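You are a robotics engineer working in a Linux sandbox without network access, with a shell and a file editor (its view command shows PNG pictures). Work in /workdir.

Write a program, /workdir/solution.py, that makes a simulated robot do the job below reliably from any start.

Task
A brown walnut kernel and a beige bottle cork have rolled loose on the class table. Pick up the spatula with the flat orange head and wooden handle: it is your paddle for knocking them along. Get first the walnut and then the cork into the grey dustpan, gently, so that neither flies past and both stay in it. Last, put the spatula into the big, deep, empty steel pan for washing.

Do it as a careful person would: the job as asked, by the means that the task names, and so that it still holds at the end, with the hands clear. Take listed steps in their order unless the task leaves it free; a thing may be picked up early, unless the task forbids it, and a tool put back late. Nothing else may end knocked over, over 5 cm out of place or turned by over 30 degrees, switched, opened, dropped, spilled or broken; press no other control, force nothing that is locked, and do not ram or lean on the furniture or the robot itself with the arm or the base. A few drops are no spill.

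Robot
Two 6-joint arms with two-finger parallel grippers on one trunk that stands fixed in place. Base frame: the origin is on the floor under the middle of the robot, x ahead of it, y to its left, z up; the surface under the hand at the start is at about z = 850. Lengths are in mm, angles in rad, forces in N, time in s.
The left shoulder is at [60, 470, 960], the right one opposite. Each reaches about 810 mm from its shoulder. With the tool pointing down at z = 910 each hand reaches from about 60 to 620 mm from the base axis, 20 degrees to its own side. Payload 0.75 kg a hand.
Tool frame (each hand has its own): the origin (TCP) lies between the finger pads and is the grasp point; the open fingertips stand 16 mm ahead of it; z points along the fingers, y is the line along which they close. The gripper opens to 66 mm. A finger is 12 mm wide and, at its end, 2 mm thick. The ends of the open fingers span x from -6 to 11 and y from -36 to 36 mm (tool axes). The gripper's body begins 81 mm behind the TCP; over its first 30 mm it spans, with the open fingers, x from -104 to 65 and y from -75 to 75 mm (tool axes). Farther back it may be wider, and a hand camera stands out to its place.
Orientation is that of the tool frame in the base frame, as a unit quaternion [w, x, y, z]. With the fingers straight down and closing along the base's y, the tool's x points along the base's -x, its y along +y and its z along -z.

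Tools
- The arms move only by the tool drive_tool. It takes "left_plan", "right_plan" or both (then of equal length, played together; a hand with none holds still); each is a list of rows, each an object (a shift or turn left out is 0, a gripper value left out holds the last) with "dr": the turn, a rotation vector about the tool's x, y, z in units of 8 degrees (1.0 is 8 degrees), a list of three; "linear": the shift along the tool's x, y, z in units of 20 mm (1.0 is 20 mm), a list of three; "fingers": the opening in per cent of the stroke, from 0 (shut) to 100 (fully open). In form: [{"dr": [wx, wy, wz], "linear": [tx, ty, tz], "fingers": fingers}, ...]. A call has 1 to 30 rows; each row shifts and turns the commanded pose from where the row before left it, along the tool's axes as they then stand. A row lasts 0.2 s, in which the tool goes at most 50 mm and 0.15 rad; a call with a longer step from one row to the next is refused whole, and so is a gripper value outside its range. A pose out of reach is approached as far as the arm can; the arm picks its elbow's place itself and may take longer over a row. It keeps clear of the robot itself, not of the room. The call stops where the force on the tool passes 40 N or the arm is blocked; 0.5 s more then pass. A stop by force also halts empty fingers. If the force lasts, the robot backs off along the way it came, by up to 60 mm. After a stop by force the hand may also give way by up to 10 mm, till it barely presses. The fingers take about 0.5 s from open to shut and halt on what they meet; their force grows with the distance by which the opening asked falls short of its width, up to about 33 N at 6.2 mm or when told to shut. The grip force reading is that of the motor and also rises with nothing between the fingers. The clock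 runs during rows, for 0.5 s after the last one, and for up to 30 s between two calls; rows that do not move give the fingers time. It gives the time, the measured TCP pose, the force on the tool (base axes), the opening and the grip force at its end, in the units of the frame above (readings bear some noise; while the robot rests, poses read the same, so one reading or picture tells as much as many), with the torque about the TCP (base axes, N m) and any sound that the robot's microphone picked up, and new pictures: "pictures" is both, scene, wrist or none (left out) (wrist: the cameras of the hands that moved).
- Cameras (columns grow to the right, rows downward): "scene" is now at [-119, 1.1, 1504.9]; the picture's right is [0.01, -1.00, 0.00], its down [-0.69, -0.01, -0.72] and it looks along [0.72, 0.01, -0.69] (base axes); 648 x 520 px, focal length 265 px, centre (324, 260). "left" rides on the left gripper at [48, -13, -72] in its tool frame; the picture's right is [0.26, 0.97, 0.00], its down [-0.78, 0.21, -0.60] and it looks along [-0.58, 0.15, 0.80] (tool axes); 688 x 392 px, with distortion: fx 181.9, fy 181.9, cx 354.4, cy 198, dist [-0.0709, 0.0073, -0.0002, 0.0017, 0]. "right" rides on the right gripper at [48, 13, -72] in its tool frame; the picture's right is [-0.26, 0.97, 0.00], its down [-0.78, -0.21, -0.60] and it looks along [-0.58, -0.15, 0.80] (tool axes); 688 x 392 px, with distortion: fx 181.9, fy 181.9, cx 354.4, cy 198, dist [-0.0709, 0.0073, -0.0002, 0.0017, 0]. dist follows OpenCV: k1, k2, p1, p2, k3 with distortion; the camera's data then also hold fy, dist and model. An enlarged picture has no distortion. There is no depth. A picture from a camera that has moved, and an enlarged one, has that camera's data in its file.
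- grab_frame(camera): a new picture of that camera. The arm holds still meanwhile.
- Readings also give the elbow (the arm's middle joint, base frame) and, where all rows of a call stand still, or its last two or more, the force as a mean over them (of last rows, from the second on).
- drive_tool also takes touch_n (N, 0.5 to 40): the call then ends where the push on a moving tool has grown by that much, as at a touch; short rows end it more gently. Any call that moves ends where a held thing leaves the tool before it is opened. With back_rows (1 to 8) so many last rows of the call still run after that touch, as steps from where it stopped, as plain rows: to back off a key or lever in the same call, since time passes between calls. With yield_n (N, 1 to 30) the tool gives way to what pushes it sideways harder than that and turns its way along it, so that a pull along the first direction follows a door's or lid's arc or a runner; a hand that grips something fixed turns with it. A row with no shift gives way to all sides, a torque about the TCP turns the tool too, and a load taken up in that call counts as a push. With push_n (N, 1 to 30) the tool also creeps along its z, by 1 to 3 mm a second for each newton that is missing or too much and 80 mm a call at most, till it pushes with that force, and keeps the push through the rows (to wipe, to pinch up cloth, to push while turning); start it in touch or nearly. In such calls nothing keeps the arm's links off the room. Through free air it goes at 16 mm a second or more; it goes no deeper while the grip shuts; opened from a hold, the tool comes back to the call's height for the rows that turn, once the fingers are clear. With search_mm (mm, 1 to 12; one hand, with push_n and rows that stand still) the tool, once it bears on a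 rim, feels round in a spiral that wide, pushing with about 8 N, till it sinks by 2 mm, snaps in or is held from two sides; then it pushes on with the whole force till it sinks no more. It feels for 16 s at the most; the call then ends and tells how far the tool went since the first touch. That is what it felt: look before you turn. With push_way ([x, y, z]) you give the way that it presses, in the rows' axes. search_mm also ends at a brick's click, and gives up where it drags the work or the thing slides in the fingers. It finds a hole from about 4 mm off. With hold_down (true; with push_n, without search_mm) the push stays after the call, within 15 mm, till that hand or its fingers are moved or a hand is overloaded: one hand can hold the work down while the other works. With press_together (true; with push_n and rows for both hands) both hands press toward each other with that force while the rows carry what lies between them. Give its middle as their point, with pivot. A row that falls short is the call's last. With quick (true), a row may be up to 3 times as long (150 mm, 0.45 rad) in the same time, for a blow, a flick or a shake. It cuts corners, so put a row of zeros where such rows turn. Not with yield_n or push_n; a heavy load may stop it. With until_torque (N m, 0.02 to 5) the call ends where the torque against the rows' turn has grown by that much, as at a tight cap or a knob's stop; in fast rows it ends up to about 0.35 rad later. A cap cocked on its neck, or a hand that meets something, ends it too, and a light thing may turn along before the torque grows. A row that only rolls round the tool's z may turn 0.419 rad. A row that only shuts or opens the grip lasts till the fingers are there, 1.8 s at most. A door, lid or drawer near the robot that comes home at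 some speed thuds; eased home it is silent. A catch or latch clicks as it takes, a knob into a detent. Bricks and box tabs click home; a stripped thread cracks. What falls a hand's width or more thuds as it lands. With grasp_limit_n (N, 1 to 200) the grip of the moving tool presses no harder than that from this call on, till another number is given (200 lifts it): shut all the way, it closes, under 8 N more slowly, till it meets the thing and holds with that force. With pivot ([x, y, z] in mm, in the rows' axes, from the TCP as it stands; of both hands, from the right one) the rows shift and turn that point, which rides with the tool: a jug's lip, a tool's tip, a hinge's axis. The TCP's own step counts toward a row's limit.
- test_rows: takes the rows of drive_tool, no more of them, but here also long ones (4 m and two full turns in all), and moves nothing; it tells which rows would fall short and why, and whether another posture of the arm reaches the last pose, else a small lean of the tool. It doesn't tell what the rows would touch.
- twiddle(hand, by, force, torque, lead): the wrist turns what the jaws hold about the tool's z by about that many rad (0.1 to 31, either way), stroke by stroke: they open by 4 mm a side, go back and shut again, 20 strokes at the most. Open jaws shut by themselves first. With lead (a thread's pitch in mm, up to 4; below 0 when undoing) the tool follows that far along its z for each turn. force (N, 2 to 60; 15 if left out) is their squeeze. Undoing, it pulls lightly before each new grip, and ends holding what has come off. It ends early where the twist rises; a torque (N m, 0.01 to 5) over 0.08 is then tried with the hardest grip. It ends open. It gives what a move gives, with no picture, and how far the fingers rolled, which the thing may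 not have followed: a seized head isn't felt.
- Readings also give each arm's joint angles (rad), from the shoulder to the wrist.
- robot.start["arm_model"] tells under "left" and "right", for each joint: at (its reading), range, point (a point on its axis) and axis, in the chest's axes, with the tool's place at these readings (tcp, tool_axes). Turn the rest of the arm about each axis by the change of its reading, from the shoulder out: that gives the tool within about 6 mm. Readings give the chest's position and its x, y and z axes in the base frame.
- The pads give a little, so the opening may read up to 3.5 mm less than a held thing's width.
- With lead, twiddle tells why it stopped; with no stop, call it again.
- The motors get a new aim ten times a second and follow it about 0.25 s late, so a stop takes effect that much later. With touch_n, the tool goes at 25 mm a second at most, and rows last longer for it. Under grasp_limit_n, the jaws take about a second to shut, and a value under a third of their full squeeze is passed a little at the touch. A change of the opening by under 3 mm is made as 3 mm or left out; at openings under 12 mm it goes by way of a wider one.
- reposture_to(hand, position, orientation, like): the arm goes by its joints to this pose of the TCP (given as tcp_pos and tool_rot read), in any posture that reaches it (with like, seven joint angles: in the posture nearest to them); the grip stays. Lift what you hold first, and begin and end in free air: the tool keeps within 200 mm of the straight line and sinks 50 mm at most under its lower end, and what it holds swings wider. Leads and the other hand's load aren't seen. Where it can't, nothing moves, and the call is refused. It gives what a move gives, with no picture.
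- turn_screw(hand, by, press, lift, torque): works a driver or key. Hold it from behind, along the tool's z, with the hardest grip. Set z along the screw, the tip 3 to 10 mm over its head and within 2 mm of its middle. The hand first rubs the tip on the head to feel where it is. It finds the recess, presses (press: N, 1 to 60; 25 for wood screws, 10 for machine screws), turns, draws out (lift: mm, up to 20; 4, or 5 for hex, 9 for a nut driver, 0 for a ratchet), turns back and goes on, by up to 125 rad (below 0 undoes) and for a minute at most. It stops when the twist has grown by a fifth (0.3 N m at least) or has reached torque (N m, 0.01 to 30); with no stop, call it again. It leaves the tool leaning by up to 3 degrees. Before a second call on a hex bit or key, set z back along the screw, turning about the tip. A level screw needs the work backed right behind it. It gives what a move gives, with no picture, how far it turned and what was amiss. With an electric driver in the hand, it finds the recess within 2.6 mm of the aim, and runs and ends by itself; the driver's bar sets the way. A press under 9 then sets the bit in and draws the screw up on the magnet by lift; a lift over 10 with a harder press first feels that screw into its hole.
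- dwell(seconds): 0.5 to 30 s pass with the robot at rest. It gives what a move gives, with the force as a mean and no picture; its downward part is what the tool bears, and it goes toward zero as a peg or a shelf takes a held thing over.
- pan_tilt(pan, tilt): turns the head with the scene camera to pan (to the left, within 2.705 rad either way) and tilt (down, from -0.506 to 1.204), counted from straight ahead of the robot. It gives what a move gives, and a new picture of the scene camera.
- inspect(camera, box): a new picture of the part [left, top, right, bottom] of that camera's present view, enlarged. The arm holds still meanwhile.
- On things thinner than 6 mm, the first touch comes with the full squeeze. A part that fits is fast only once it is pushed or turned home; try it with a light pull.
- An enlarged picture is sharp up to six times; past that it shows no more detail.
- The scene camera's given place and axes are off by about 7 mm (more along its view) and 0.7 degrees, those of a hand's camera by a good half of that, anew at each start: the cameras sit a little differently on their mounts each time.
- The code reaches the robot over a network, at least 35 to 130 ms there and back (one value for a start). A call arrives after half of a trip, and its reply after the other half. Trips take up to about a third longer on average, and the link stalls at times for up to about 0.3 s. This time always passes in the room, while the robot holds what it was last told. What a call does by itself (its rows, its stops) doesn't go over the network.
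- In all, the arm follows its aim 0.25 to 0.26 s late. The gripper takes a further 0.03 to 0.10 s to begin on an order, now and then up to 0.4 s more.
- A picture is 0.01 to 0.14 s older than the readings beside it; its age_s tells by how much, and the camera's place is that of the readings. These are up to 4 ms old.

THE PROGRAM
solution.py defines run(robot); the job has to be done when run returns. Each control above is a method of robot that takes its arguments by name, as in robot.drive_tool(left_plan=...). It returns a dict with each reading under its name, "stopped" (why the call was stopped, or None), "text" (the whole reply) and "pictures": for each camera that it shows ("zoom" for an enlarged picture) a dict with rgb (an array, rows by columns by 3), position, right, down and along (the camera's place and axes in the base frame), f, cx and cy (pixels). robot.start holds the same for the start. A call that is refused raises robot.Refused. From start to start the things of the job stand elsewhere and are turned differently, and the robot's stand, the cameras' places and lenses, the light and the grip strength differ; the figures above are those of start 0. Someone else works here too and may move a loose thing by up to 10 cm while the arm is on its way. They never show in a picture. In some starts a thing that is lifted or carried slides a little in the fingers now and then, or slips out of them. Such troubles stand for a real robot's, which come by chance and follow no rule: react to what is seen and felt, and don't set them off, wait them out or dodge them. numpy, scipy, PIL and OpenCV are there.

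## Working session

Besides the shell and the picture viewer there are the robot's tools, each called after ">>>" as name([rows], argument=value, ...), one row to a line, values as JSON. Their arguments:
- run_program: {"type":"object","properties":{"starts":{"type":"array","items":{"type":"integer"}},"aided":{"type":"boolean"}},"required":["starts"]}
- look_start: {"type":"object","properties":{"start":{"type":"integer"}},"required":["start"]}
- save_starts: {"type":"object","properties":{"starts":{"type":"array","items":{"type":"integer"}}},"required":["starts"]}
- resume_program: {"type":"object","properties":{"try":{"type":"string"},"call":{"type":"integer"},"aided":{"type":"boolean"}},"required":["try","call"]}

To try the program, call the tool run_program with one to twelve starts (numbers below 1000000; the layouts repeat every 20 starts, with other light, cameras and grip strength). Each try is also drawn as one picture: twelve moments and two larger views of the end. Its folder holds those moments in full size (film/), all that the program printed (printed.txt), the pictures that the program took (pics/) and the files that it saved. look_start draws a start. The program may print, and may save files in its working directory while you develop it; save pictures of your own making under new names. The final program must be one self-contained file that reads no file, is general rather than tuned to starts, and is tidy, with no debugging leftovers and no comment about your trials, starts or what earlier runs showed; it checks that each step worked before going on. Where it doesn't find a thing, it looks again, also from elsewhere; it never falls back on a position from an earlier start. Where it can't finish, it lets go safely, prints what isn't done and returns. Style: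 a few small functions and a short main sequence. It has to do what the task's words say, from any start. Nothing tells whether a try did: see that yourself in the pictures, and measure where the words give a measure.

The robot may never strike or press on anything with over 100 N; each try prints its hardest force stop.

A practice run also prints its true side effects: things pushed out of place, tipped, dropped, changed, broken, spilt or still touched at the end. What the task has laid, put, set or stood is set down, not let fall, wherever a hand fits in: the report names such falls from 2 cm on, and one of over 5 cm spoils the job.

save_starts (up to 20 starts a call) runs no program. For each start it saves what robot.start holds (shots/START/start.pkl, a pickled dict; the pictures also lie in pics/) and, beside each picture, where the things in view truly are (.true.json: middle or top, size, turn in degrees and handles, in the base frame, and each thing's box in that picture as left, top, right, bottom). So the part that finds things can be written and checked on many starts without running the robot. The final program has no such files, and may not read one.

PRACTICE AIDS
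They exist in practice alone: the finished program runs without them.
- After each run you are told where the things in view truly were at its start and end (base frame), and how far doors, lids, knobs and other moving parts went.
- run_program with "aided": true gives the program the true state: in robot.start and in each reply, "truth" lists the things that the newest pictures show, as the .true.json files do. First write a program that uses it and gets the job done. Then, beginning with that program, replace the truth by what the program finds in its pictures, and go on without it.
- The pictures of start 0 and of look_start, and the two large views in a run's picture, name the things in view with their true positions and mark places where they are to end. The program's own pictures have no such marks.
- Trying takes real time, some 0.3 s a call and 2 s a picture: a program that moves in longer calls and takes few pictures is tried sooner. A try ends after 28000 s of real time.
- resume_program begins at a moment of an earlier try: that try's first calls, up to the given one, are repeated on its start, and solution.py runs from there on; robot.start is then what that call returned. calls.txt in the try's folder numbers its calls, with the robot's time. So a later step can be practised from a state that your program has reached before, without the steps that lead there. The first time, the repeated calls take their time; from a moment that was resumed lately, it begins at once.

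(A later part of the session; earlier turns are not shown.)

```bash
cd /workdir && ls && cat build.sh && cat src/a_geom.py src/b_arm.py
```

```text
build.sh
dev
pics
runs
shots
solution.py
src
start0
tools_truth.py
v
#!/bin/bash
cd /workdir; cat src/a_geom.py dev/dbg.py src/b_arm.py src/c_fit.py src/d_plan.py src/e_job.py $1 dev/tail.py > solution.py; python3 -c "exec(open('solution.py').read())"
from copy import copy
from itertools import product

import cv2
import numpy as np
from numpy.linalg import inv, norm
from scipy import ndimage
from scipy.optimize import least_squares, minimize
from scipy.spatial.transform import Rotation

rad = np.radians
UP = np.array([0.0, 0.0, 1.0])
TABLE = 851.0                                   # top of the mat
RADIUS, HEIGHT = {"walnut": 14, "cork": 15}, {"walnut": 16, "cork": 29}

# The arms: shoulders, link lengths, joint ranges, and how far a joint lags when it runs up or down.
SIDE = {"left": -1, "right": 1}
SHOULDER = {"left": np.array([60.0, 470, 960]), "right": np.array([60.0, -470, 960])}
UPPER_ARM, FOREARM, HAND, CRANK = 305.9, 300.0, 199.8, 0.1974
Q_LOW, Q_HIGH = rad([-100, -95, 25, -168, 12, -168]), rad([120, 66, 170, 168, 121, 168])
LAG_UP, LAG_DOWN = rad([-0.15, -0.6, -0.45, -0.3, -0.1, -0.2]), rad([0.15, 1.7, 0.55, 0.4, 0.55, 0.2])


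class Trouble(Exception):
    """A step of the job could not be done."""


# ---------------------------------------------------------------- geometry

def ramp(value, low, high):
    return np.clip((value - low) / (high - low), 0, 1)


def turn(vector):
    return Rotation.from_rotvec(vector).as_matrix()


def turn_y(angle):
    return turn(np.multiply.outer(angle, [0, 1.0, 0]))


def turn_z(angle):
    return turn(np.multiply.outer(angle, UP))


def heading(angle):
    return np.stack([np.cos(angle), np.sin(angle), np.zeros_like(angle, float)], -1)


def frame(place, axes=np.eye(3)):
    """A pose as a 4 x 4 matrix, or many."""
    pose = np.zeros(np.broadcast_shapes(np.shape(place)[:-1], axes.shape[:-2]) + (4, 4))
    pose[..., :3, :3], pose[..., :3, 3], pose[..., 3, 3] = axes, place, 1
    return pose


def put(pose, points):
    """Points given in a pose's frame, in the outer frame."""
    place = pose[:3, 3] if pose.ndim == 2 else pose[..., None, :3, 3]
    return points @ np.swapaxes(pose[..., :3, :3], -1, -2) + place


def raised(pose, height):
    return frame(height * UP) @ pose


def between(start, goal, count):
    """Evenly spaced poses from after the start to the goal."""
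    s, spin = np.arange(1, count + 1)[:, None] / count, Rotation.from_matrix(start[:3, :3].T @ goal[:3, :3]).as_rotvec()
    return frame(start[:3, 3] + s * (goal - start)[:3, 3], start[:3, :3] @ turn(s * spin))


def lifted(xy, height=0.0):
    """The points at this height over the table."""
    xy = np.asarray(xy, float)[..., :2]
    return np.concatenate([xy, np.full_like(xy[..., :1], TABLE + height)], -1)


def forward(side, q):
    """TCP and tool axes for six joint angles."""
    s = SIDE[side]
    swing = turn_z(s * q[0])
    fore = swing @ turn_y(q[1] + q[2])
    axes = fore @ turn_z(s * q[3]) @ turn_y(q[4]) @ turn_z(s * q[5])
    elbow = SHOULDER[side] + UPPER_ARM * (swing @ turn_y(q[1] + CRANK))[:, 2]
    return elbow + FOREARM * fore[:, 2] + HAND * axes[:, 2], axes


def inverse(side, tcp, axes):
    """Joint angles (elbow up, wrist unflipped) for one or many poses; NaN beyond reach."""
    s = SIDE[side]
    w = tcp - HAND * axes[..., 2] - SHOULDER[side]
    d = norm(w, axis=-1)
    swing, lean = np.arctan2(w[..., 1], w[..., 0]), np.arccos(w[..., 2] / d)
    with np.errstate(invalid="ignore"):
        upper = lean - np.arccos((UPPER_ARM ** 2 + d * d - FOREARM ** 2) / (2 * UPPER_ARM * d)) - CRANK
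        fore = lean + np.arccos((FOREARM ** 2 + d * d - UPPER_ARM ** 2) / (2 * FOREARM * d))
    fz = heading(swing) * np.sin(fore)[..., None] + UP * np.cos(fore)[..., None]
    fy = heading(swing + np.pi / 2)
    mx, my, mz = ((v[..., None] * axes).sum(-2) for v in (np.cross(fy, fz), fy, fz))
    return np.stack([s * swing, upper, fore - upper, s * np.arctan2(my[..., 2], mx[..., 2]),
                     np.arccos(np.clip(mz[..., 2], -1, 1)), s * np.arctan2(mz[..., 1], -mz[..., 0])], -1)


def joint_room(q):
    """Distance to the nearest end of a joint's range; negative where the pose can't be taken."""
    return np.nan_to_num(np.minimum(q - Q_LOW, Q_HIGH - q), nan=-1).min(-1)


# ---------------------------------------------------------------- cameras

class View:
    """A picture with its camera's place, axes (right, down, along) and lens."""

    def __init__(self, rgb, place, axes, f, centre, dist=None):
        self.rgb, self.place, self.axes, self.f, self.centre, self.dist = rgb, place, axes, f, centre, dist

    @classmethod
    def of(cls, picture):
        axes = Rotation.from_matrix(np.column_stack([picture[k] for k in ("right", "down", "along")])).as_matrix()
        return cls(picture["rgb"], np.array(picture["position"], float), axes, picture["f"],
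                   np.array([picture["cx"], picture["cy"]]) - 0.5, picture.get("dist"))

    def placed(self, place, axes):
        return View(self.rgb, place, axes, self.f, self.centre, self.dist)

    def pixels(self, points):
        d = (points - self.place) @ self.axes
        depth = np.where(d[..., 2] > 0.35 * norm(d, axis=-1), d[..., 2], np.nan)
        x, y = d[..., 0] / depth, d[..., 1] / depth
        if self.dist is not None:
            k1, k2, p1, p2, k3 = self.dist
            r2 = x * x + y * y
            g = 1 + r2 * (k1 + r2 * (k2 + r2 * k3))
            x, y = x * g + 2 * p1 * x * y + p2 * (r2 + 2 * x * x), y * g + p1 * (r2 + 2 * y * y) + 2 * p2 * x * y
        return np.nan_to_num(np.stack([x, y], -1) * self.f + self.centre, nan=-1e4)

    def rays(self, columns, rows):
        """The ray of each pixel of an undistorted picture of this size."""
        xy = (np.stack(np.meshgrid(np.arange(columns), np.arange(rows)), -1) - self.centre) / self.f
        return np.concatenate([xy, np.ones_like(xy[..., :1])], -1) @ self.axes.T

    def sample(self, points, image=None):
        """The image's values at these points in space; zero outside the picture."""
        image = self.rgb if image is None else image
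        uv = self.pixels(points).astype(np.float32)
        flat = uv.reshape(-1, uv.shape[-2], 2)
        values = cv2.remap(image, flat[..., 0], flat[..., 1], cv2.INTER_LINEAR)
        return values.reshape(uv.shape[:-1] + image.shape[2:])


def meet(origin, rays, height=0.0):
    return origin + rays * ((TABLE + height - origin[2]) / rays[..., 2:])


def table_grid(xs, ys, height=0.0):
    return lifted(np.stack(np.meshgrid(xs, ys, indexing="ij"), -1), height)


def orange(rgb):
    r, g, b = np.moveaxis(rgb.astype(np.float32), -1, 0)
    return (g < 0.56 * r) & (b < 0.5 * r) & (r > 80)


def blur(image, sigma):
    return cv2.GaussianBlur(image.astype(np.float32), (0, 0), sigma)


def mat_print(rgb):
    """The white print on the mat in a top view, and where the mat shows."""
    box = np.ones((7, 7), np.uint8)
    mat = cv2.erode(cv2.morphologyEx(orange(rgb).astype(np.uint8), cv2.MORPH_CLOSE, box), box)
    white = np.log(rgb[..., 1:].sum(-1, dtype=np.float32) + 8) * mat
    fine, coarse = (blur(white, s) / (blur(mat, s) + 1e-3) for s in (1, 4))
    return (fine - coarse) * mat, mat


def match_print(seen, known, grid, reach, half):
    """Patches of the print in one top view, where they lie in the other, and how sharply."""
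    (a, a_mat), (b, b_mat) = seen, known
    edge, found = half + reach, []
    for i in range(edge, a.shape[0] - edge, half):
        for j in range(edge, a.shape[1] - edge, half):
            patch = np.s_[i - half:i + half, j - half:j + half]
            if a_mat[patch].mean() < 0.5 or b_mat[patch].mean() < 0.4:
                continue
            s = cv2.matchTemplate(b[i - edge:i + edge, j - edge:j + edge], a[patch], cv2.TM_CCORR_NORMED)
            m, n = np.unravel_index(s.argmax(), s.shape)
            if s[m, n] < 0.35 or min(m, n) == 0 or max(m, n) == 2 * reach:
                continue
            p = s[m - 1:m + 2, n - 1:n + 2].astype(float)
            cross = (p[0, 2] + p[2, 0] - p[0, 0] - p[2, 2]) / 4
            bend = np.array([[2 * p[1, 1] - p[0, 1] - p[2, 1], cross], [cross, 2 * p[1, 1] - p[1, 0] - p[1, 2]]])
            sharp, ways = np.linalg.eigh(bend)
            if sharp[0] > 1e-4:
                fraction = np.linalg.solve(bend, [p[2, 1] - p[0, 1], p[1, 2] - p[1, 0]]) / 2
                shift = np.clip(fraction, -1, 1) + [m - reach, n - reach]
                found.append((grid[i, j], grid[i, j] + [*shift, 0], (ways * np.sqrt(sharp / sharp[1])).T * s[m, n]))
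    return [np.array(column) for column in zip(*found)]


class Calibration:
    """What the readings don't tell: the errors of the head camera, the joints and the hand cameras.

    They are estimated, picture by picture, from the print on the mat as head and hands see it.
    For each arm: joint offsets, the play in the present posture, the camera's mount, the shoulder's place.
    """
    ARM_SPREAD = np.r_[rad([1.2, 1.2, 1.2, 2.5, 2.5, 2.5]), rad([0.15, 0.12, 0.15, 0.4, 0.3, 0.3]),
                       rad([0.35] * 3), [3.0] * 3, [2.0] * 3]
    GRID = table_grid(np.arange(190.0, 910), np.arange(-500.0, 620))

    def __init__(self):
        spread = np.r_[rad([0.6] * 3), [6.0] * 3, self.ARM_SPREAD, self.ARM_SPREAD]
        self.x, self.cov, self.pictures = np.zeros(len(spread)), np.diag(spread ** 2), {"left": 0, "right": 0}

    @staticmethod
    def start(side):
        return 6 if side == "left" else 27

    def head(self, view, x=None):
        x = self.x if x is None else x
        return view.placed(view.place + x[3:6], turn(x[:3]) @ view.axes)

    def arm(self, side, x=None):
        """Joint offsets, camera turn, camera shift and shoulder shift."""
        a = (self.x if x is None else x)[self.start(side):]
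        return a[:6] + a[6:12], a[12:15], a[15:18], a[18:21]

    def hand(self, side, q, mounted, x=None):
        """The true view of a hand camera that is given in the tool frame."""
        offsets, tilt, shift, base = self.arm(side, x)
        tcp, axes = forward(side, q + offsets)
        return mounted.placed(tcp + base + axes @ (mounted.place + shift), axes @ turn(tilt) @ mounted.axes)

    def update(self, side, q, mounted, overview):
        """Learn from one hand picture; False if the print wasn't recognised in it."""
        play = self.start(side) + np.arange(6, 12)
        mean, cov = self.x.copy(), self.cov.copy()
        mean[play], cov[play], cov[:, play] = 0, 0, 0
        cov[play, play] = self.ARM_SPREAD[6:12] ** 2
        root, z = np.linalg.cholesky(cov), np.zeros(len(mean))
        wide = [(50, 45, (12, 5, 2))] if self.pictures[side] < 3 else []
        for reach, half, scales in wide + [(14, 30, (3, 1)), (4, 25, (0.6,))]:
            x = mean + root @ z
            head, hand = self.head(overview, x), self.hand(side, q, mounted, x)
            found = match_print(mat_print(hand.sample(self.GRID)), mat_print(head.sample(self.GRID)), self.GRID, reach, half)
            if not found or len(found[0]) < 12:
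                return False
            rays = (found[0] - hand.place) @ hand.axes, (found[1] - head.place) @ head.axes

            def misfit(z):
                views = self.hand(side, q, mounted, mean + root @ z), self.head(overview, mean + root @ z)
                a, b = (meet(v.place, r @ v.axes.T)[:, :2] for v, r in zip(views, rays))
                return np.einsum("nij,nj->ni", found[2], a - b)

            def cost(z, scale):
                e = misfit(z)
                return np.r_[(e / np.sqrt(0.4 * scale ** 2 + 0.4 * (e ** 2).sum(1, keepdims=True))).ravel(), z]

            for scale in scales:
                fit = least_squares(cost, z, args=(scale,), max_nfev=12)
                z = fit.x
        good = norm(misfit(z), axis=1) < 0.6
        DEBUG('sight', side, good.sum(), len(good), round(z @ z, 1))
        if good.sum() < 25 or good.mean() < 0.55:
            return False
        self.x, self.cov = mean + root @ z, root @ inv(fit.jac.T @ fit.jac) @ root.T
        self.pictures[side] += 1
        return True


# ---------------------------------------------------------------- the arms

class Arm:
    """One arm, moved in true coordinates, with the friction of its joints allowed for."""

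    def __init__(self, robot, side, calibration):
        self.robot, self.side, self.calibration = robot, side, calibration
        self.take(robot.start)
        tcp, axes = forward(side, self.q)
        view = View.of(robot.start["pictures"][side])
        self.mount = view.placed((view.place - tcp) @ axes, axes.T @ view.axes)
        self.lag = np.array([LAG_DOWN, LAG_UP])
        self.way, self.aim = np.zeros(6), self.q

    def take(self, reply):
        side = self.side
        rough = np.delete(reply[side + "_joint angles"], 2)
        axes = Rotation.from_quat(np.roll(reply[side + "_tool_rot"], -1)).as_matrix()
        fine = inverse(side, np.array(reply[side + "_tcp_pos"], float), axes)
        self.q = fine if np.abs(fine - rough).max() < 0.02 else rough
        self.gap, self.force = reply[side + "_finger_gap"], np.array(reply[side + "_contact_force"])
        self.reply = reply

    def pose(self, q=None):
        offsets, _, _, base = self.calibration.arm(self.side)
        tcp, axes = forward(self.side, (self.q if q is None else q) + offsets)
        return frame(tcp + base, axes)

    def joints(self, pose):
        offsets, _, _, base = self.calibration.arm(self.side)
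        return inverse(self.side, pose[..., :3, 3] - base, pose[..., :3, :3]) - offsets

    def ease(self, pose):
        """From 0 where the arm can't take a pose to 1 where its joints have plenty of room."""
        return ramp(joint_room(self.joints(pose)), rad(2), rad(14))

    def reposture(self, q):
        """Go by the joints; this also tells the motors' aim anew after a stop."""
        tcp, axes = forward(self.side, q)
        quaternion = np.roll(Rotation.from_matrix(axes).as_quat(), 1)
        self.take(self.robot.reposture_to(hand=self.side, position=tcp.tolist(), orientation=quaternion.tolist(),
                                          like=np.insert(q, 2, 0).tolist()))
        self.aim, self.way = q, np.clip((q - self.q) / rad(0.5), -1, 1)

    def follow(self, path, fingers=None):
        """Run through these joint angles, a row for each."""
        if not np.isfinite(path).all():
            raise Trouble(f"the {self.side} arm can't reach that far")
        rows, last = [], self.q
        for q in path:
            self.way = np.clip(self.way + (q - last) / rad(0.1), -1, 1)
            aim = q - self.lag.mean(0) - self.way * (self.lag[1] - self.lag[0]) / 2
            rows += self.rows(self.aim, aim)
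            self.aim, last = aim, q
        if fingers is not None:
            rows[0]["fingers"] = fingers
        for first in range(0, len(rows), 30):
            self.take(self.robot.drive_tool(**{self.side + "_plan": rows[first:first + 30]}))
            if self.reply["stopped"] or "out of reach" in self.reply["text"]:
                DEBUG('STOP', self.reply["text"])
                self.reposture(self.q)
                raise Trouble(f"the {self.side} arm was stopped")
        error = np.clip(self.q - last, -0.02, 0.02)
        DEBUG_ERR(self, last)
        self.lag[1] += 0.35 * error * (self.way > 0.9)
        self.lag[0] += 0.35 * error * (self.way < -0.9)

    def rows(self, q0, q1):
        (p0, r0), (p1, r1) = forward(self.side, q0), forward(self.side, q1)
        shift, spin = (p1 - p0) @ r0, Rotation.from_matrix(r0.T @ r1).as_rotvec()
        if norm(shift) > 49 or norm(spin) > 0.148 or np.abs(q1 - q0).max() > 0.2:
            return self.rows(q0, (q0 + q1) / 2) + self.rows((q0 + q1) / 2, q1)
        return [{"linear": (shift / 20).tolist(), "dr": (spin / rad(8)).tolist()}]

    def line(self, goal, step=25):
        """Go straight to a pose, by about `step` mm a row."""
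        start = self.pose()
        count = int(max(norm((goal - start)[:3, 3]) / step, norm((goal - start)[:3, :3]) / 0.14)) + 1
        self.follow(self.joints(between(start, goal, count)))

    def path(self, *postures):
        """Joint angles from the present ones through these postures, all joints in step."""
        path = [self.q]
        for q in postures:
            count = int(max(np.abs(q - path[-1]).sum() / 0.22, norm((self.pose(q) - self.pose(path[-1]))[:3, 3]) / 38)) + 1
            path += list(np.linspace(path[-1], q, count + 1)[1:])
        return np.array(path[1:])

    def settle(self, goal, point=np.zeros(3), within=(3, 3, 1.0)):
        """Correct the pose till this point of the tool is close enough to its place."""
        for _ in range(5):
            if np.any(np.abs(put(self.pose(), point) - put(goal, point)) > within):
                self.line(goal)

    def grip(self, fingers):
        self.take(self.robot.drive_tool(**{self.side + "_plan": [{"fingers": fingers}]}))

    def picture(self):
        view = View.of(self.robot.grab_frame(camera=self.side)["pictures"][self.side])
        return view.placed(self.mount.place, self.mount.axes)


class Head:
    """The scene camera, held still over the table."""

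    def __init__(self, robot, calibration):
        self.robot, self.calibration = robot, calibration
        self.wide = View.of(robot.pan_tilt(pan=0.0, tilt=0.85)["pictures"]["scene"])

    def enlarge(self, middle, f):
        half = np.array([324, 260]) * self.wide.f / f
        middle = np.clip(middle, half, np.array([648, 520]) - half)
        box = np.round(np.r_[middle - half, middle + half]).astype(int).tolist()
        return View.of(self.robot.inspect(camera="scene", box=box)["pictures"]["zoom"])

    def look_at(self, point, f=1400):
        return self.calibration.head(self.enlarge(self.calibration.head(self.wide).pixels(point), f))

    def survey(self, f=800):
        """The whole work place in one picture, joined from two enlarged ones; not yet calibrated."""
        joined = View(None, self.wide.place, self.wide.axes, f, np.array([630.0, 255.0]))
        points = joined.place + joined.rays(1260, 510)
        left, right = (self.enlarge(self.wide.pixels(points[255, column]), f).sample(points) for column in (315, 945))
        gain = left[:, 625:635].mean((0, 1)) / right[:, 625:635].mean((0, 1))
        joined.rgb = np.hstack([left[:, :630], np.clip(right[:, 630:] * gain, 0, 255).astype(np.uint8)])
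        return joined
```

```bash
cd /workdir && cat src/c_fit.py
```

```text
# ---------------------------------------------------------------- shapes

def bar(start, end, width, thickness, height=0.0, bevel=1.5):
    """Corners of a bevelled box along x."""
    signs = np.array(list(product((-1, 1), repeat=3)))
    half = np.array([end - start, width, thickness]) / 2
    return np.vstack([signs * (half - bevel * (1 - keep)) for keep in np.eye(3)]) + [(start + end) / 2, 0, height]


def dashes(*paths, count=12):
    """Short pieces (pairs of points) of these polylines."""
    points = [np.linspace(a, b, count + 1) for path in paths for a, b in zip(path[:-1], path[1:])]
    return np.concatenate([np.stack([p[:-1], p[1:]], 1) for p in points])


# The spatula's frame: origin at the middle of the head's front edge, x from handle to head, z off its flat.
HANDLE, BLADE = bar(-235, -76, 15, 9), bar(-80, 0, 52, 8)
BLADE_EDGES = dashes([(-80, 8, 3), (-80, 26, 3), (0, 26, 3), (0, -26, 3), (-80, -26, 3), (-80, -8, 3)])
# The dustpan's frame: origin on the table under the middle of the lip's edge, x inward. The pan's: under its middle.
DUSTPAN_EDGES = dashes([(0, -120, 0), (0, 120, 0)], [(45, -120, 5), (45, 120, 5)],
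                       [(14, -120, 7), (162, -120, 49), (212, -120, 49), (212, 120, 49), (162, 120, 49), (14, 120, 7)])
PAN_EDGES = dashes(*([(x, y, 100), (-x, y, 100), (-x, -y, 100), (x, -y, 100), (x, y, 100)] for x, y in ((129.5, 97), (124.5, 92))))
PAD = np.array([6.0, 0, 12])                    # where the fingers pinch, in the tool frame
DUSTPAN, PAN = np.vstack([*DUSTPAN_EDGES, bar(0, 212, 240, 4, 2)]), bar(-132, 132, 200, 100, 50)


# ---------------------------------------------------------------- finding things in pictures

def climb(score, start, steps, finest=0.03):
    """The parameters near the start that score best."""
    x, steps = np.array(start, float), np.array(steps, float)
    for size in (1.0, 0.3):
        simplex = np.vstack([np.zeros(len(x)), size * np.eye(len(x))])
        x = x + steps * minimize(lambda z: -score(x + steps * z), simplex[0], method="Nelder-Mead",
                                 options={"initial_simplex": simplex, "xatol": finest, "fatol": np.inf}).x
    return x


def nudge(score, pose, size=3.0):
    """The best pose near this one, shifted and turned on the table."""
    def moved(x):
        return pose @ frame([x[0], x[1], 0], turn_z(x[2]))
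    return moved(climb(lambda x: score(moved(x)), np.zeros(3), size * np.array([1, 1, 0.007])))


class Sight:
    """A view with what its pixels look like, each from 0 to 1, taking the mat's colour as the measure."""
    TOP = table_grid(np.arange(-140.0, 1240, 3), np.arange(-690.0, 690, 3))

    def __init__(self, view):
        self.view = view
        r, g, b = np.moveaxis(blur(view.rgb, 0.7), -1, 0)
        hue, saturation = np.degrees(np.arctan2(1.732 * (g - b), 2 * r - g - b)), (r - b) / (r + 5)
        mat = orange(view.rgb)
        hue, saturation, light = hue - np.median(hue[mat]), saturation / np.median(saturation[mat]), r / np.median(r[mat])
        self.brown = ramp(hue, 7, 13) * ramp(hue, 48, 38) * ramp(saturation, 0.27, 0.42) * ramp(light, 0.13, 0.22)
        self.rich, self.dark = ramp(saturation, 0.72, 0.92), ramp(light, 0.5, 0.33)
        self.grey = ramp(saturation, 0.45, 0.25) * (r > 0)
        self.mat = ramp(hue, 6, 3) * ramp(saturation, 0.5, 0.7) * ramp(light, 0.55, 0.7)
        self.head = ramp(hue, 1.5, 3.5) * ramp(hue, 11, 8) * ramp(saturation, 0.8, 0.9)
        self.sums = np.pad(np.cumsum(2 * self.brown - 1 + 0.9 * self.dark * (1 - self.brown), 1), ((0, 0), (1, 0)))
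        self.slopes = [np.dstack(np.gradient(blur(np.log(view.rgb + 15.0), s) * s, axis=(1, 0))) for s in (2.5, 1.3)]

    def hull(self, corners):
        """The outline of a convex solid in the picture."""
        pixels = self.view.pixels(corners).astype(np.float32)
        ahead = pixels[:, 0] > -5000
        return cv2.convexHull(pixels[ahead] if ahead.any() else pixels)[:, 0]

    def area(self, corners):
        return cv2.contourArea(self.hull(corners)) + 1

    def wood(self, corners):
        """Wooden pixels less other pixels within the outline."""
        hull = self.hull(corners)
        edges = np.roll(hull, -1, 0) - hull
        x, y = (hull + edges * ((np.arange(24) + 0.5) / 24)[:, None, None]).T
        return ndimage.map_coordinates(self.sums, [y, x + 0.5], order=1, mode="nearest").mean(1) @ edges[:, 1]

    def edges(self, pieces, fine=True):
        """How much the picture changes across these pieces of line."""
        along = np.diff(self.view.pixels(pieces), axis=1)[:, 0]
        along /= norm(along, axis=1, keepdims=True) + 1e-9
        slope = self.view.sample(pieces.mean(1), self.slopes[fine])
        across = norm(slope[:, :3] * along[:, 1:] - slope[:, 3:] * along[:, :1], axis=1)
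        return np.mean(across / (across + 0.2))

    def outline(self, pieces, pose):
        """The pose near this one at which the pieces lie on edges."""
        def rough(p):
            return self.edges(put(p, pieces), False)
        pose = max((pose @ frame([x, y, 0], turn_z(a)) for x, y, a in product(*np.outer([3, 4, 0.015], np.arange(-3, 4)))), key=rough)
        return nudge(lambda p: self.edges(put(p, pieces)), nudge(rough, pose), 1.5)

    def outside(self, corners, margin):
        """A picture that is 1 but for the outline of a convex solid."""
        mask, hull = np.ones(self.brown.shape, np.float32), self.hull(corners).astype(np.int32)
        return cv2.polylines(cv2.fillConvexPoly(mask, hull, 0), [hull], True, 0, 2 * margin)

    def search(self, height, span, boxes):
        """The flat pose at which the boxes (picture, from x, to x, width) sum up highest."""
        tops = [self.view.sample(self.TOP + UP * height, box[0]) for box in boxes]
        tops.append(np.where((self.TOP[..., 0] > span[0]) & (self.TOP[..., 0] < span[1]), 0.0, -9.0))
        boxes, size, found = boxes + [(None, -2, 2, 3)], self.TOP.shape[:2], []
        for degrees in range(0, 360, 4):
            spin = cv2.getRotationMatrix2D((230, 230), -degrees, 1)
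            score = sum(np.roll(cv2.blur(cv2.warpAffine(top, spin, size), (round(width / 3), round((end - start) / 3))),
                                -round((start + end) / 6), 0) for top, (_, start, end, width) in zip(tops, boxes))
            i, j = np.unravel_index(score.argmax(), size)
            place = self.TOP[230, 230] + turn_z(rad(degrees)) @ [3 * i - 690, 3 * j - 690, 0]
            found.append((score[i, j], frame(place, turn_z(rad(degrees)))))
        return max(found, key=lambda f: f[0])[1]


def mat_edges(sight):
    """The near and the far edge of the mat."""
    xs = np.arange(150.0, 950, 2)
    rows = sight.view.sample(table_grid(xs, np.arange(-250.0, 400, 5)), sight.mat).mean(1) > 0.15
    runs = ndimage.label(ndimage.binary_closing(rows, iterations=4))[0]
    return xs[runs == np.bincount(runs, runs > 0).argmax()][[0, -1]]


def find_dustpan(sight, span):
    """By its black lip with the grey floor behind it."""
    pose = sight.search(5, span, [(sight.dark, 0, 45, 240), (-0.7 * sight.dark, -30, 125, 270), (sight.grey, 45, 200, 240),
                                     (-0.5 * sight.grey, 0, 200, 300)])
    pose = sight.outline(DUSTPAN_EDGES, pose)
    DEBUG('dustpan', sight.edges(put(pose, DUSTPAN_EDGES)))
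    if sight.edges(put(pose, DUSTPAN_EDGES)) < 0.38:
        raise Trouble("the dustpan wasn't found")
    return pose


def find_pan(sight, span, dustpan):
    """By its rim around a grey opening."""
    grey = sight.grey * sight.outside(put(dustpan, DUSTPAN), 3)
    change = norm(sight.slopes[1], axis=-1)
    change = change / (change + 0.2)
    pose = sight.search(100, span, [(grey, -123, 123, 183), (-0.4 * grey, -150, 150, 237),
                                       (8 * change, -135, 135, 207), (-6.45 * change, -123, 123, 183)])
    pose = sight.outline(PAN_EDGES, pose)
    DEBUG('pan', sight.edges(put(pose, PAN_EDGES)))
    if sight.edges(put(pose, PAN_EDGES)) < 0.28:
        raise Trouble("the steel pan wasn't found")
    return pose


def fit_spatula(sight, pose):
    """The lying spatula near this pose, and how well it matches, up to about 1."""
    def score(p):
        head = sight.view.sample(put(p, BLADE_EDGES[:, 0] * 0.7 - [12, 0, 0]), sight.head).mean()
        return 0.4 * sight.wood(put(p, HANDLE)) / size + 0.6 * sight.edges(put(p, BLADE_EDGES)) + 0.3 * head
    size = sight.area(put(pose, HANDLE))
    pose = nudge(score, pose, 4)
    DEBUG('fit', np.round([sight.wood(put(pose, HANDLE)) / size, sight.edges(put(pose, BLADE_EDGES)), sight.view.sample(put(pose, BLADE_EDGES[:, 0] * 0.7 - [12, 0, 0]), sight.head).mean()], 2).tolist())
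    return score(pose), pose


def find_spatula(sight, span, pan):
    """By its straight wooden handle, with the head at one end of it; None if it doesn't lie on the table."""
    brown = sight.brown * sight.outside(put(pan, PAN), 1)
    middle = sight.search(4.5, span, [(brown, -78, 78, 15), (-brown, -96, 96, 57)])
    fits = [fit_spatula(sight, middle @ frame([155 * way, 0, 0], turn_z(np.pi * (way < 0)))) for way in (1, -1)]
    match, pose = max(fits, key=lambda fit: fit[0])
    return pose if match > 0.55 else None


def find_things(sight, near, far, dustpan, hidden):
    """Where the walnut (small, rich brown) and the cork (pale brown) lie; None for one that doesn't show.

    Bare steel mirrors brown things, so a patch counts less if neither mat nor dustpan lies around it.
    """
    grid = table_grid(np.arange(near - 45, far + 20), np.arange(-450.0, 600), 10)
    brown = sight.view.sample(grid, sight.brown * np.prod([sight.outside(solid, 6) for solid in hidden], 0))
    rich = sight.view.sample(grid, sight.rich)
    ground = sight.view.sample(grid, np.maximum(sight.mat, 1 - sight.outside(put(dustpan, DUSTPAN), 12)))
    ground = np.maximum(ground, 0.65 * (grid[..., 0] < near)) * (grid[..., 0] < far - 25)
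    patches, count = ndimage.label(blur(brown, 3) > 0.45)
    rings = ndimage.maximum_filter(patches, 19) * (ndimage.maximum_filter(patches, 7) == 0)
    things, numbers = {"walnut": None, "cork": None}, np.arange(1, count + 1)
    if count:
        area, richness = ndimage.sum(patches > 0, patches, numbers), ndimage.mean(rich, patches, numbers)
        bare = np.nan_to_num(1 - ndimage.mean(ground, rings, numbers), nan=1)
        for name, usual_area, usual_richness in (("cork", 900, 0.3), ("walnut", 390, 0.85)):
            misfit = norm([np.log(area / usual_area) / 0.3, (richness - usual_richness) / 0.15, bare / 0.15], axis=0)
            DEBUG('things', name, [(int(area[k]), round(float(richness[k]), 2), round(float(bare[k]), 2), round(float(misfit[k]), 1)) for k in np.argsort(misfit)[:3]])
            if misfit.min() < 3.6:
                patch, area[misfit.argmin()] = patches == misfit.argmin() + 1, 1
                things[name] = lifted(meet(sight.view.place, grid[patch].mean(0) - sight.view.place, HEIGHT[name] / 2))
        if things["walnut"] is None and things["cork"] is not None and patch.sum() > 1050:
            things["walnut"] = lifted(grid.reshape(-1, 3)[blur(patch * (rich - 0.5), 6).argmax()])
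    return things


def straightened(view):
    """The middle of a hand camera's view, without distortion."""
    straight = View(None, view.place, view.axes, 260, np.array([200.0, 330]))
    straight.rgb = view.sample(view.place + straight.rays(400, 480))
    return straight


def find_seat(view, seat):
    """How the spatula sits in the fingers, from a hand camera's view in the tool frame, and how well that matches."""
    sight = Sight(straightened(view))
    parts = (1, bar(-235, -170, 15, 9)), (3, bar(-170, -76, 15, 9)), (30, bar(-110, -76, 8, 9, bevel=0))

    def moved(x):
        return frame(PAD, turn_y(-x[0])) @ frame(-PAD) @ seat @ frame(x[1:4], turn_z(x[4]))

    def score(x):
        doubt = x / [1, 1.0, 0.3, 0.3, 0.017]
        return sum(weight * sight.wood(put(moved(x), part)) for weight, part in parts) - doubt @ doubt

    starts = sorted(np.outer(rad(np.arange(-40, 41, 2)), [1, 0, 0, 0, 0]), key=score)[-2:]
    seat = moved(max((climb(score, x, [0.04, 3, 1, 1, 0.02]) for x in starts), key=score))
    handle = put(seat, parts[1][1])
    return seat, sight.wood(handle) / sight.area(handle)


class Scene:
    """Where everything stands in an overview. `held` is the spatula's pose if a hand has it."""

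    def __init__(self, view, held):
        sight = Sight(view)
        self.near, self.far = mat_edges(sight)
        self.dustpan = find_dustpan(sight, (self.near - 60, self.far))
        self.pan = find_pan(sight, (self.near, self.far), self.dustpan)
        self.spatula, self.things = None, {"walnut": None, "cork": None}
        self.add(sight, held)

    def add(self, sight, held):
        """Fill in the loose things that are still missing."""
        if held is None and self.spatula is None:
            self.spatula = find_spatula(sight, (self.near - 50, self.far - 60), self.pan)
        spatula = self.spatula if held is None else held
        hidden = [put(self.pan, PAN)] + ([] if spatula is None else [put(spatula, HANDLE), put(spatula, BLADE)])
        found = find_things(sight, self.near, self.far, self.dustpan, hidden)
        self.things = {name: found[name] if place is None else place for name, place in self.things.items()}

    def swept(self, name):
        """Whether this thing lies well inside the dustpan."""
        if self.things[name] is None:
            return False
        x, y, _ = put(inv(self.dustpan), self.things[name])
        return 72 < x < 212 and abs(y) < 120

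    def obstacles(self):
        """Upright boxes (pose, from corner, to corner, rounding), by name."""
        base, d = frame(TABLE * UP), self.dustpan
        boxes = {name: [(frame(place), (0, 0, 0), (0, 0, HEIGHT[name] - RADIUS[name]), RADIUS[name])]
                 for name, place in self.things.items() if place is not None}
        boxes["walls"] = [(d, (x, y, 0), (212, y, top), 2) for y in (-120, 120) for x, top in ((0, 22), (70, 48))]
        boxes["walls"].append((d, (212, -120, 0), (212, 120, 48), 2))
        boxes["floor"], boxes["grip"] = [(d, (0, -120, 0), (212, 120, 7), 0)], [(d, (212, 0, 0), (330, 0, 52), 13)]
        boxes["pan"] = [(self.pan, (-130, -97, 0), (130, 97, 100), 0)]
        boxes["room"] = [(base, (self.far + 45, -2000, 0), (2000, 2000, 140), 0), (base, (0, -150, 0), (130, 150, 800), 0),
                         (base, (0, -600, 0), (110, 600, 200), 0), (base, (0, -2000, 0), (2000, -620, 80), 0)]
        return boxes

    def clearance(self, points, *but):
        """How far these points are from the nearest obstacle, but for the named ones."""
        least = np.inf
        for pose, low, high, rounding in sum((boxes for name, boxes in self.obstacles().items() if name not in but), []):
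            local = put(inv(pose), points)
            least = np.minimum(least, norm(local - np.clip(local, low, high), axis=-1) - rounding)
        return least
```

```bash
cd /workdir && cat src/d_plan.py
```

```text
# ---------------------------------------------------------------- planning grasps

HOVER = 50.0
BODY = np.array([(x, y, -81.0) for x in np.linspace(-104, 65, 7) for y in np.linspace(-75, 75, 6)]
                + [(x, y, -200.0) for x in (-45, 45) for y in (-45, 45)])
GRIPPER = np.vstack([BODY, [(x, y * (24 + 45 * s), 16 - 97 * s) for x in (-6, 11) for y in (-1, 1) for s in (0, 0.2, 0.45, 0.7)]])
SPATULA = np.array([(x, 0.0, 0.0) for x in range(-235, -80, 25)] + [(x, y, 0) for x in (-80, -40, 0) for y in (-26, 0, 26)])
ABOUT = frame(0 * UP, turn_z(np.pi))


def grasp(x, degrees, height, backward=False):
    """The tool's pose on a level bar along x: pinching at x, fingertips at this height, sloping down toward +x or -x."""
    angle = rad(degrees)
    pad = [x, 0, height + 4 * np.sin(angle) + 5 * np.cos(angle)]
    return frame(pad, turn_z(np.pi * backward) @ turn_y(np.pi / 2 + angle)) @ frame(-PAD)


def choices(places, angles, height, ways=(False,)):
    """Grasps, and how welcome each is: the first place and the first angle most."""
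    options = list(product(enumerate(places), enumerate(angles), ways))
    return (np.array([grasp(x, angle, height, way) for (_, x), (_, angle), way in options]),
            np.array([0.9 ** (i + j) for (i, _), (j, _), _ in options]))


TO_SWEEP = choices([-190], [62, 54, 46], -3)
TO_WASH = choices([-190], [90], -3)
TO_CARRY = choices([-110, -140, -175], [90, 75, 60, 45], -3, (False, True))
TO_SLIDE = choices([280, 255, 305], [90, 75, 60, 45], 38, (False, True))


def freedom(arm, scene, tool, *but):
    """From 0 to 1: how well the arm can come down on these poses of the tool, clear of everything."""
    clear = np.minimum(scene.clearance(put(tool, GRIPPER), *but).min(-1), put(tool, BODY)[..., 2].min(-1) - TABLE)
    return np.minimum(np.minimum(arm.ease(tool), arm.ease(raised(tool, HOVER))), ramp(clear, 1, 18))


def best_grasp(arm, scene, poses, options, *but):
    """The grasp that suits a thing best at all of these poses, and its worth."""
    grasps, welcome = options
    worth = welcome * np.min([freedom(arm, scene, pose @ grasps, *but) for pose in poses], 0)
    return grasps[worth.argmax()], worth.max()


def resting_places(scene, taker, options):
    """Free places on the mat at which this arm could well take up the spatula, and their worth."""
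    middles = table_grid(np.arange(scene.near + 40, 600, 35), np.arange(-210.0, 250, 35), 4.5).reshape(-1, 1, 3)
    places = (frame(middles, turn_z(rad(np.arange(0, 360, 15)))) @ frame([117.5, 0, 0])).reshape(-1, 4, 4)
    outline = put(places, SPATULA)
    worth = ramp(scene.clearance(outline).min(-1), 10, 45) * ramp(outline[..., 0].min(-1) - scene.near, -15, 15)
    places, worth = places[worth > 0], worth[worth > 0]
    worth *= np.max([welcome * freedom(taker, scene, places @ g) for g, welcome in zip(*options)], 0)
    return places[worth > 0.4 * worth.max()], worth[worth > 0.4 * worth.max()]


def plan_relay(scene, carriers, taker, options):
    """Who lays the spatula where, so that the taker can get it: (arm, grasp, place).

    `carriers` lists (arm, grasp, worth) for the ways in which it is or can be held now.
    """
    places, worth = resting_places(scene, taker, options)
    plans = []
    for arm, tool, welcome in carriers:
        total = welcome * worth * freedom(arm, scene, places @ tool)
        total /= 1 + norm(arm.joints(places @ tool) - arm.q, axis=1).clip(0, 9) / 40
        plans += [(np.nanmax(total), arm, tool, places[np.nanargmax(total)])] if np.any(total > 0) else []
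    if not plans:
        raise Trouble("there is no way to pass the spatula to the other hand")
    DEBUG('relay', max(plans, key=lambda plan: plan[0])[0])
    return max(plans, key=lambda plan: plan[0])[1:]


def place_in_pan(arm, scene, seat):
    """The spatula's pose lying aslant in the pan that the arm reaches best."""
    places = scene.pan @ frame(7 * UP, turn_z(rad([31, -31, 149, -149]))) @ frame([113, 0, 0])
    ease = np.minimum(arm.ease(places @ inv(seat)), arm.ease(raised(places @ inv(seat), 120)))
    DEBUG('pan ease', ease)
    if ease.max() == 0:
        raise Trouble("the steel pan is out of reach")
    return places[ease.argmax()]


# ---------------------------------------------------------------- planning pushes

NEVER = 3000.0
STEPS = [step for step in product(range(-2, 3), repeat=2) if np.gcd(*step) == 1]
RUN_UP = 13.0                                   # the blade comes down this far behind a thing


def shifted(array, by):
    return np.roll(array, -np.round(by).astype(int), (0, 1))


def plan_push(arm, seat, scene, name):
    """The cheapest series of straight pushes that gets a thing into the dustpan, searched on a 10 mm grid.

    Gives its cost and its first push: the spatula's pose as it comes down, the direction and the stroke.
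    """
    axes, radius = scene.dustpan[:3, :3], RADIUS[name]
    thing = put(inv(scene.dustpan), scene.things[name])
    home = 40 + np.round(thing[:2] / 20).astype(int).clip(-30, 30)
    local = table_grid(*(thing[k] + 2.5 * (np.arange(320) - 4 * home[k]) for k in (0, 1)), -TABLE)
    fine = put(scene.dustpan, local)
    fixed, higher = (scene.clearance(fine + h * UP, "floor", *scene.things) for h in (8, 45))
    loose = scene.clearance(fine + 8 * UP, "floor", name)
    cells, (x, y) = fine[::4, ::4], np.moveaxis(local[::4, ::4, :2], -1, 0)
    on_lip = (x > -radius - 8) & (x < 80) & (np.abs(y) < 125)
    rough = 1 + 8 * ramp(fixed[::4, ::4] - radius, 18, -2) ** 2 + 5 * ramp(loose[::4, ::4] - radius, 8, -8)
    rough += 8 * ramp(cells[..., 0] - scene.near, 25, -5) + NEVER * (cells[..., 0] < scene.near - 35)
    rough[:2] = rough[:, :2] = NEVER
    pushes = []
    for step in STEPS:
        way, stride = np.array(step) / norm(step), 10 * norm(step)
        across, direction = np.array([-way[1], way[0]]), axes[:, :2] @ way
        going = rough + on_lip * (1 - way[0]) * (12 + 12 * (x > 0))

        def room(field, behind, aside):
            return np.min([shifted(field, ((aside + w) * across - behind * way) / 2.5)[::4, ::4] for w in np.linspace(-26, 26, 5)], 0) - 4

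        options, costs = [], []
        for aside, slant in product((0, -10, 10, -19, 19), (0, 15, -10, 30)):
            back = radius + 4 + RUN_UP
            landing = np.minimum(room(loose, back, aside), room(higher, back + 37 * np.tan(rad(slant)), aside))
            passing = room(fixed, radius + 4, aside)
            for facing in (1, -1):
                blade = turn_z(np.arctan2(*facing * direction[1::-1])) @ turn_y(rad(90 - facing * slant))
                if aside == 0:
                    reach = arm.ease(frame(cells[::2, ::2] - (radius + 4) * direction + 35 * UP, blade) @ inv(seat))
                    options.append((blade, np.kron(reach, np.ones((2, 2)))))
                ease = options[len(costs) % 8][1]
                start = 70 + 2.5 * abs(aside) + 3 * abs(slant) + 300 * ramp(landing, 14, 1) ** 2
                start += NEVER * ((landing < 1) | (shifted(ease, -1.5 * way) == 0))
                moving = going + 2 * (1 - ease) + 8 * ramp(passing, 12, 0) ** 2 + NEVER * ((passing < 0) | (ease == 0))
                lengths = np.arange(1, int(200 / stride) + 1)
                run = np.cumsum([shifted(moving, k * np.array(step)) for k in lengths], 0) * stride
                costs.append((start + run + ((lengths * stride) ** 2 / 300)[:, None, None], blade, aside))
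        for k, least, best in zip(lengths, np.min([c[0] for c in costs], 0), np.argmin([c[0][:, home[0], home[1]] for c in costs], 0)):
            _, blade, aside = costs[best]
            place = cells[tuple(home)] - back * direction + aside * axes[:, :2] @ across
            pushes.append((least, k * np.array(step), (frame(place, blade), direction, RUN_UP + k * stride)))
    goal = np.where((x > 100) & (x < 170) & (np.abs(y) < 100), 0, NEVER)
    onward = goal
    for _ in range(7):
        totals = [cost + shifted(onward, by) for cost, by, _ in pushes]
        value = np.min(totals, 0).clip(0, NEVER)
        onward = np.minimum(goal, np.where(on_lip, NEVER, ndimage.uniform_filter(value, 3)))
    return value[tuple(home)], pushes[np.argmin([total[tuple(home)] for total in totals])][2]


def floor_under(scene, points):
    """The height that the blade must keep at these points to pass over the dustpan's lip and floor."""
    x, y, _ = put(inv(scene.dustpan), points).T
    return np.max(np.interp(x, [-25, -4, 38, 58, 80, 212], [0, 1.5, 7.5, 7.5, 4.5, 4.5], 0, 0) * (np.abs(y) < 125))


def plan_shift(arm, scene):
    """Where along its length the dustpan had best stand for sweeping."""
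    trial, plans = copy(scene), []
    for shift in range(0, 280, 40):
        trial.dustpan = scene.dustpan @ frame([shift, 0, 0])
        on_mat = put(trial.dustpan, np.array([212, 0, 0]))[0] > scene.near
        if shift == 0 or on_mat and best_grasp(arm, scene, [scene.dustpan, trial.dustpan], TO_SLIDE, "grip", "walls", "floor")[1] > 0.1:
            costs = [plan_push(arm, inv(TO_SWEEP[0][1]), trial, name)[0] for name, place in scene.things.items()
                     if place is not None and not scene.swept(name)]
            DEBUG('shift', shift, np.round(costs))
            plans.append((sum(costs) + 400 * (shift > 0) + 2 * shift, trial.dustpan))
    return min(plans, key=lambda plan: plan[0])[1]
```

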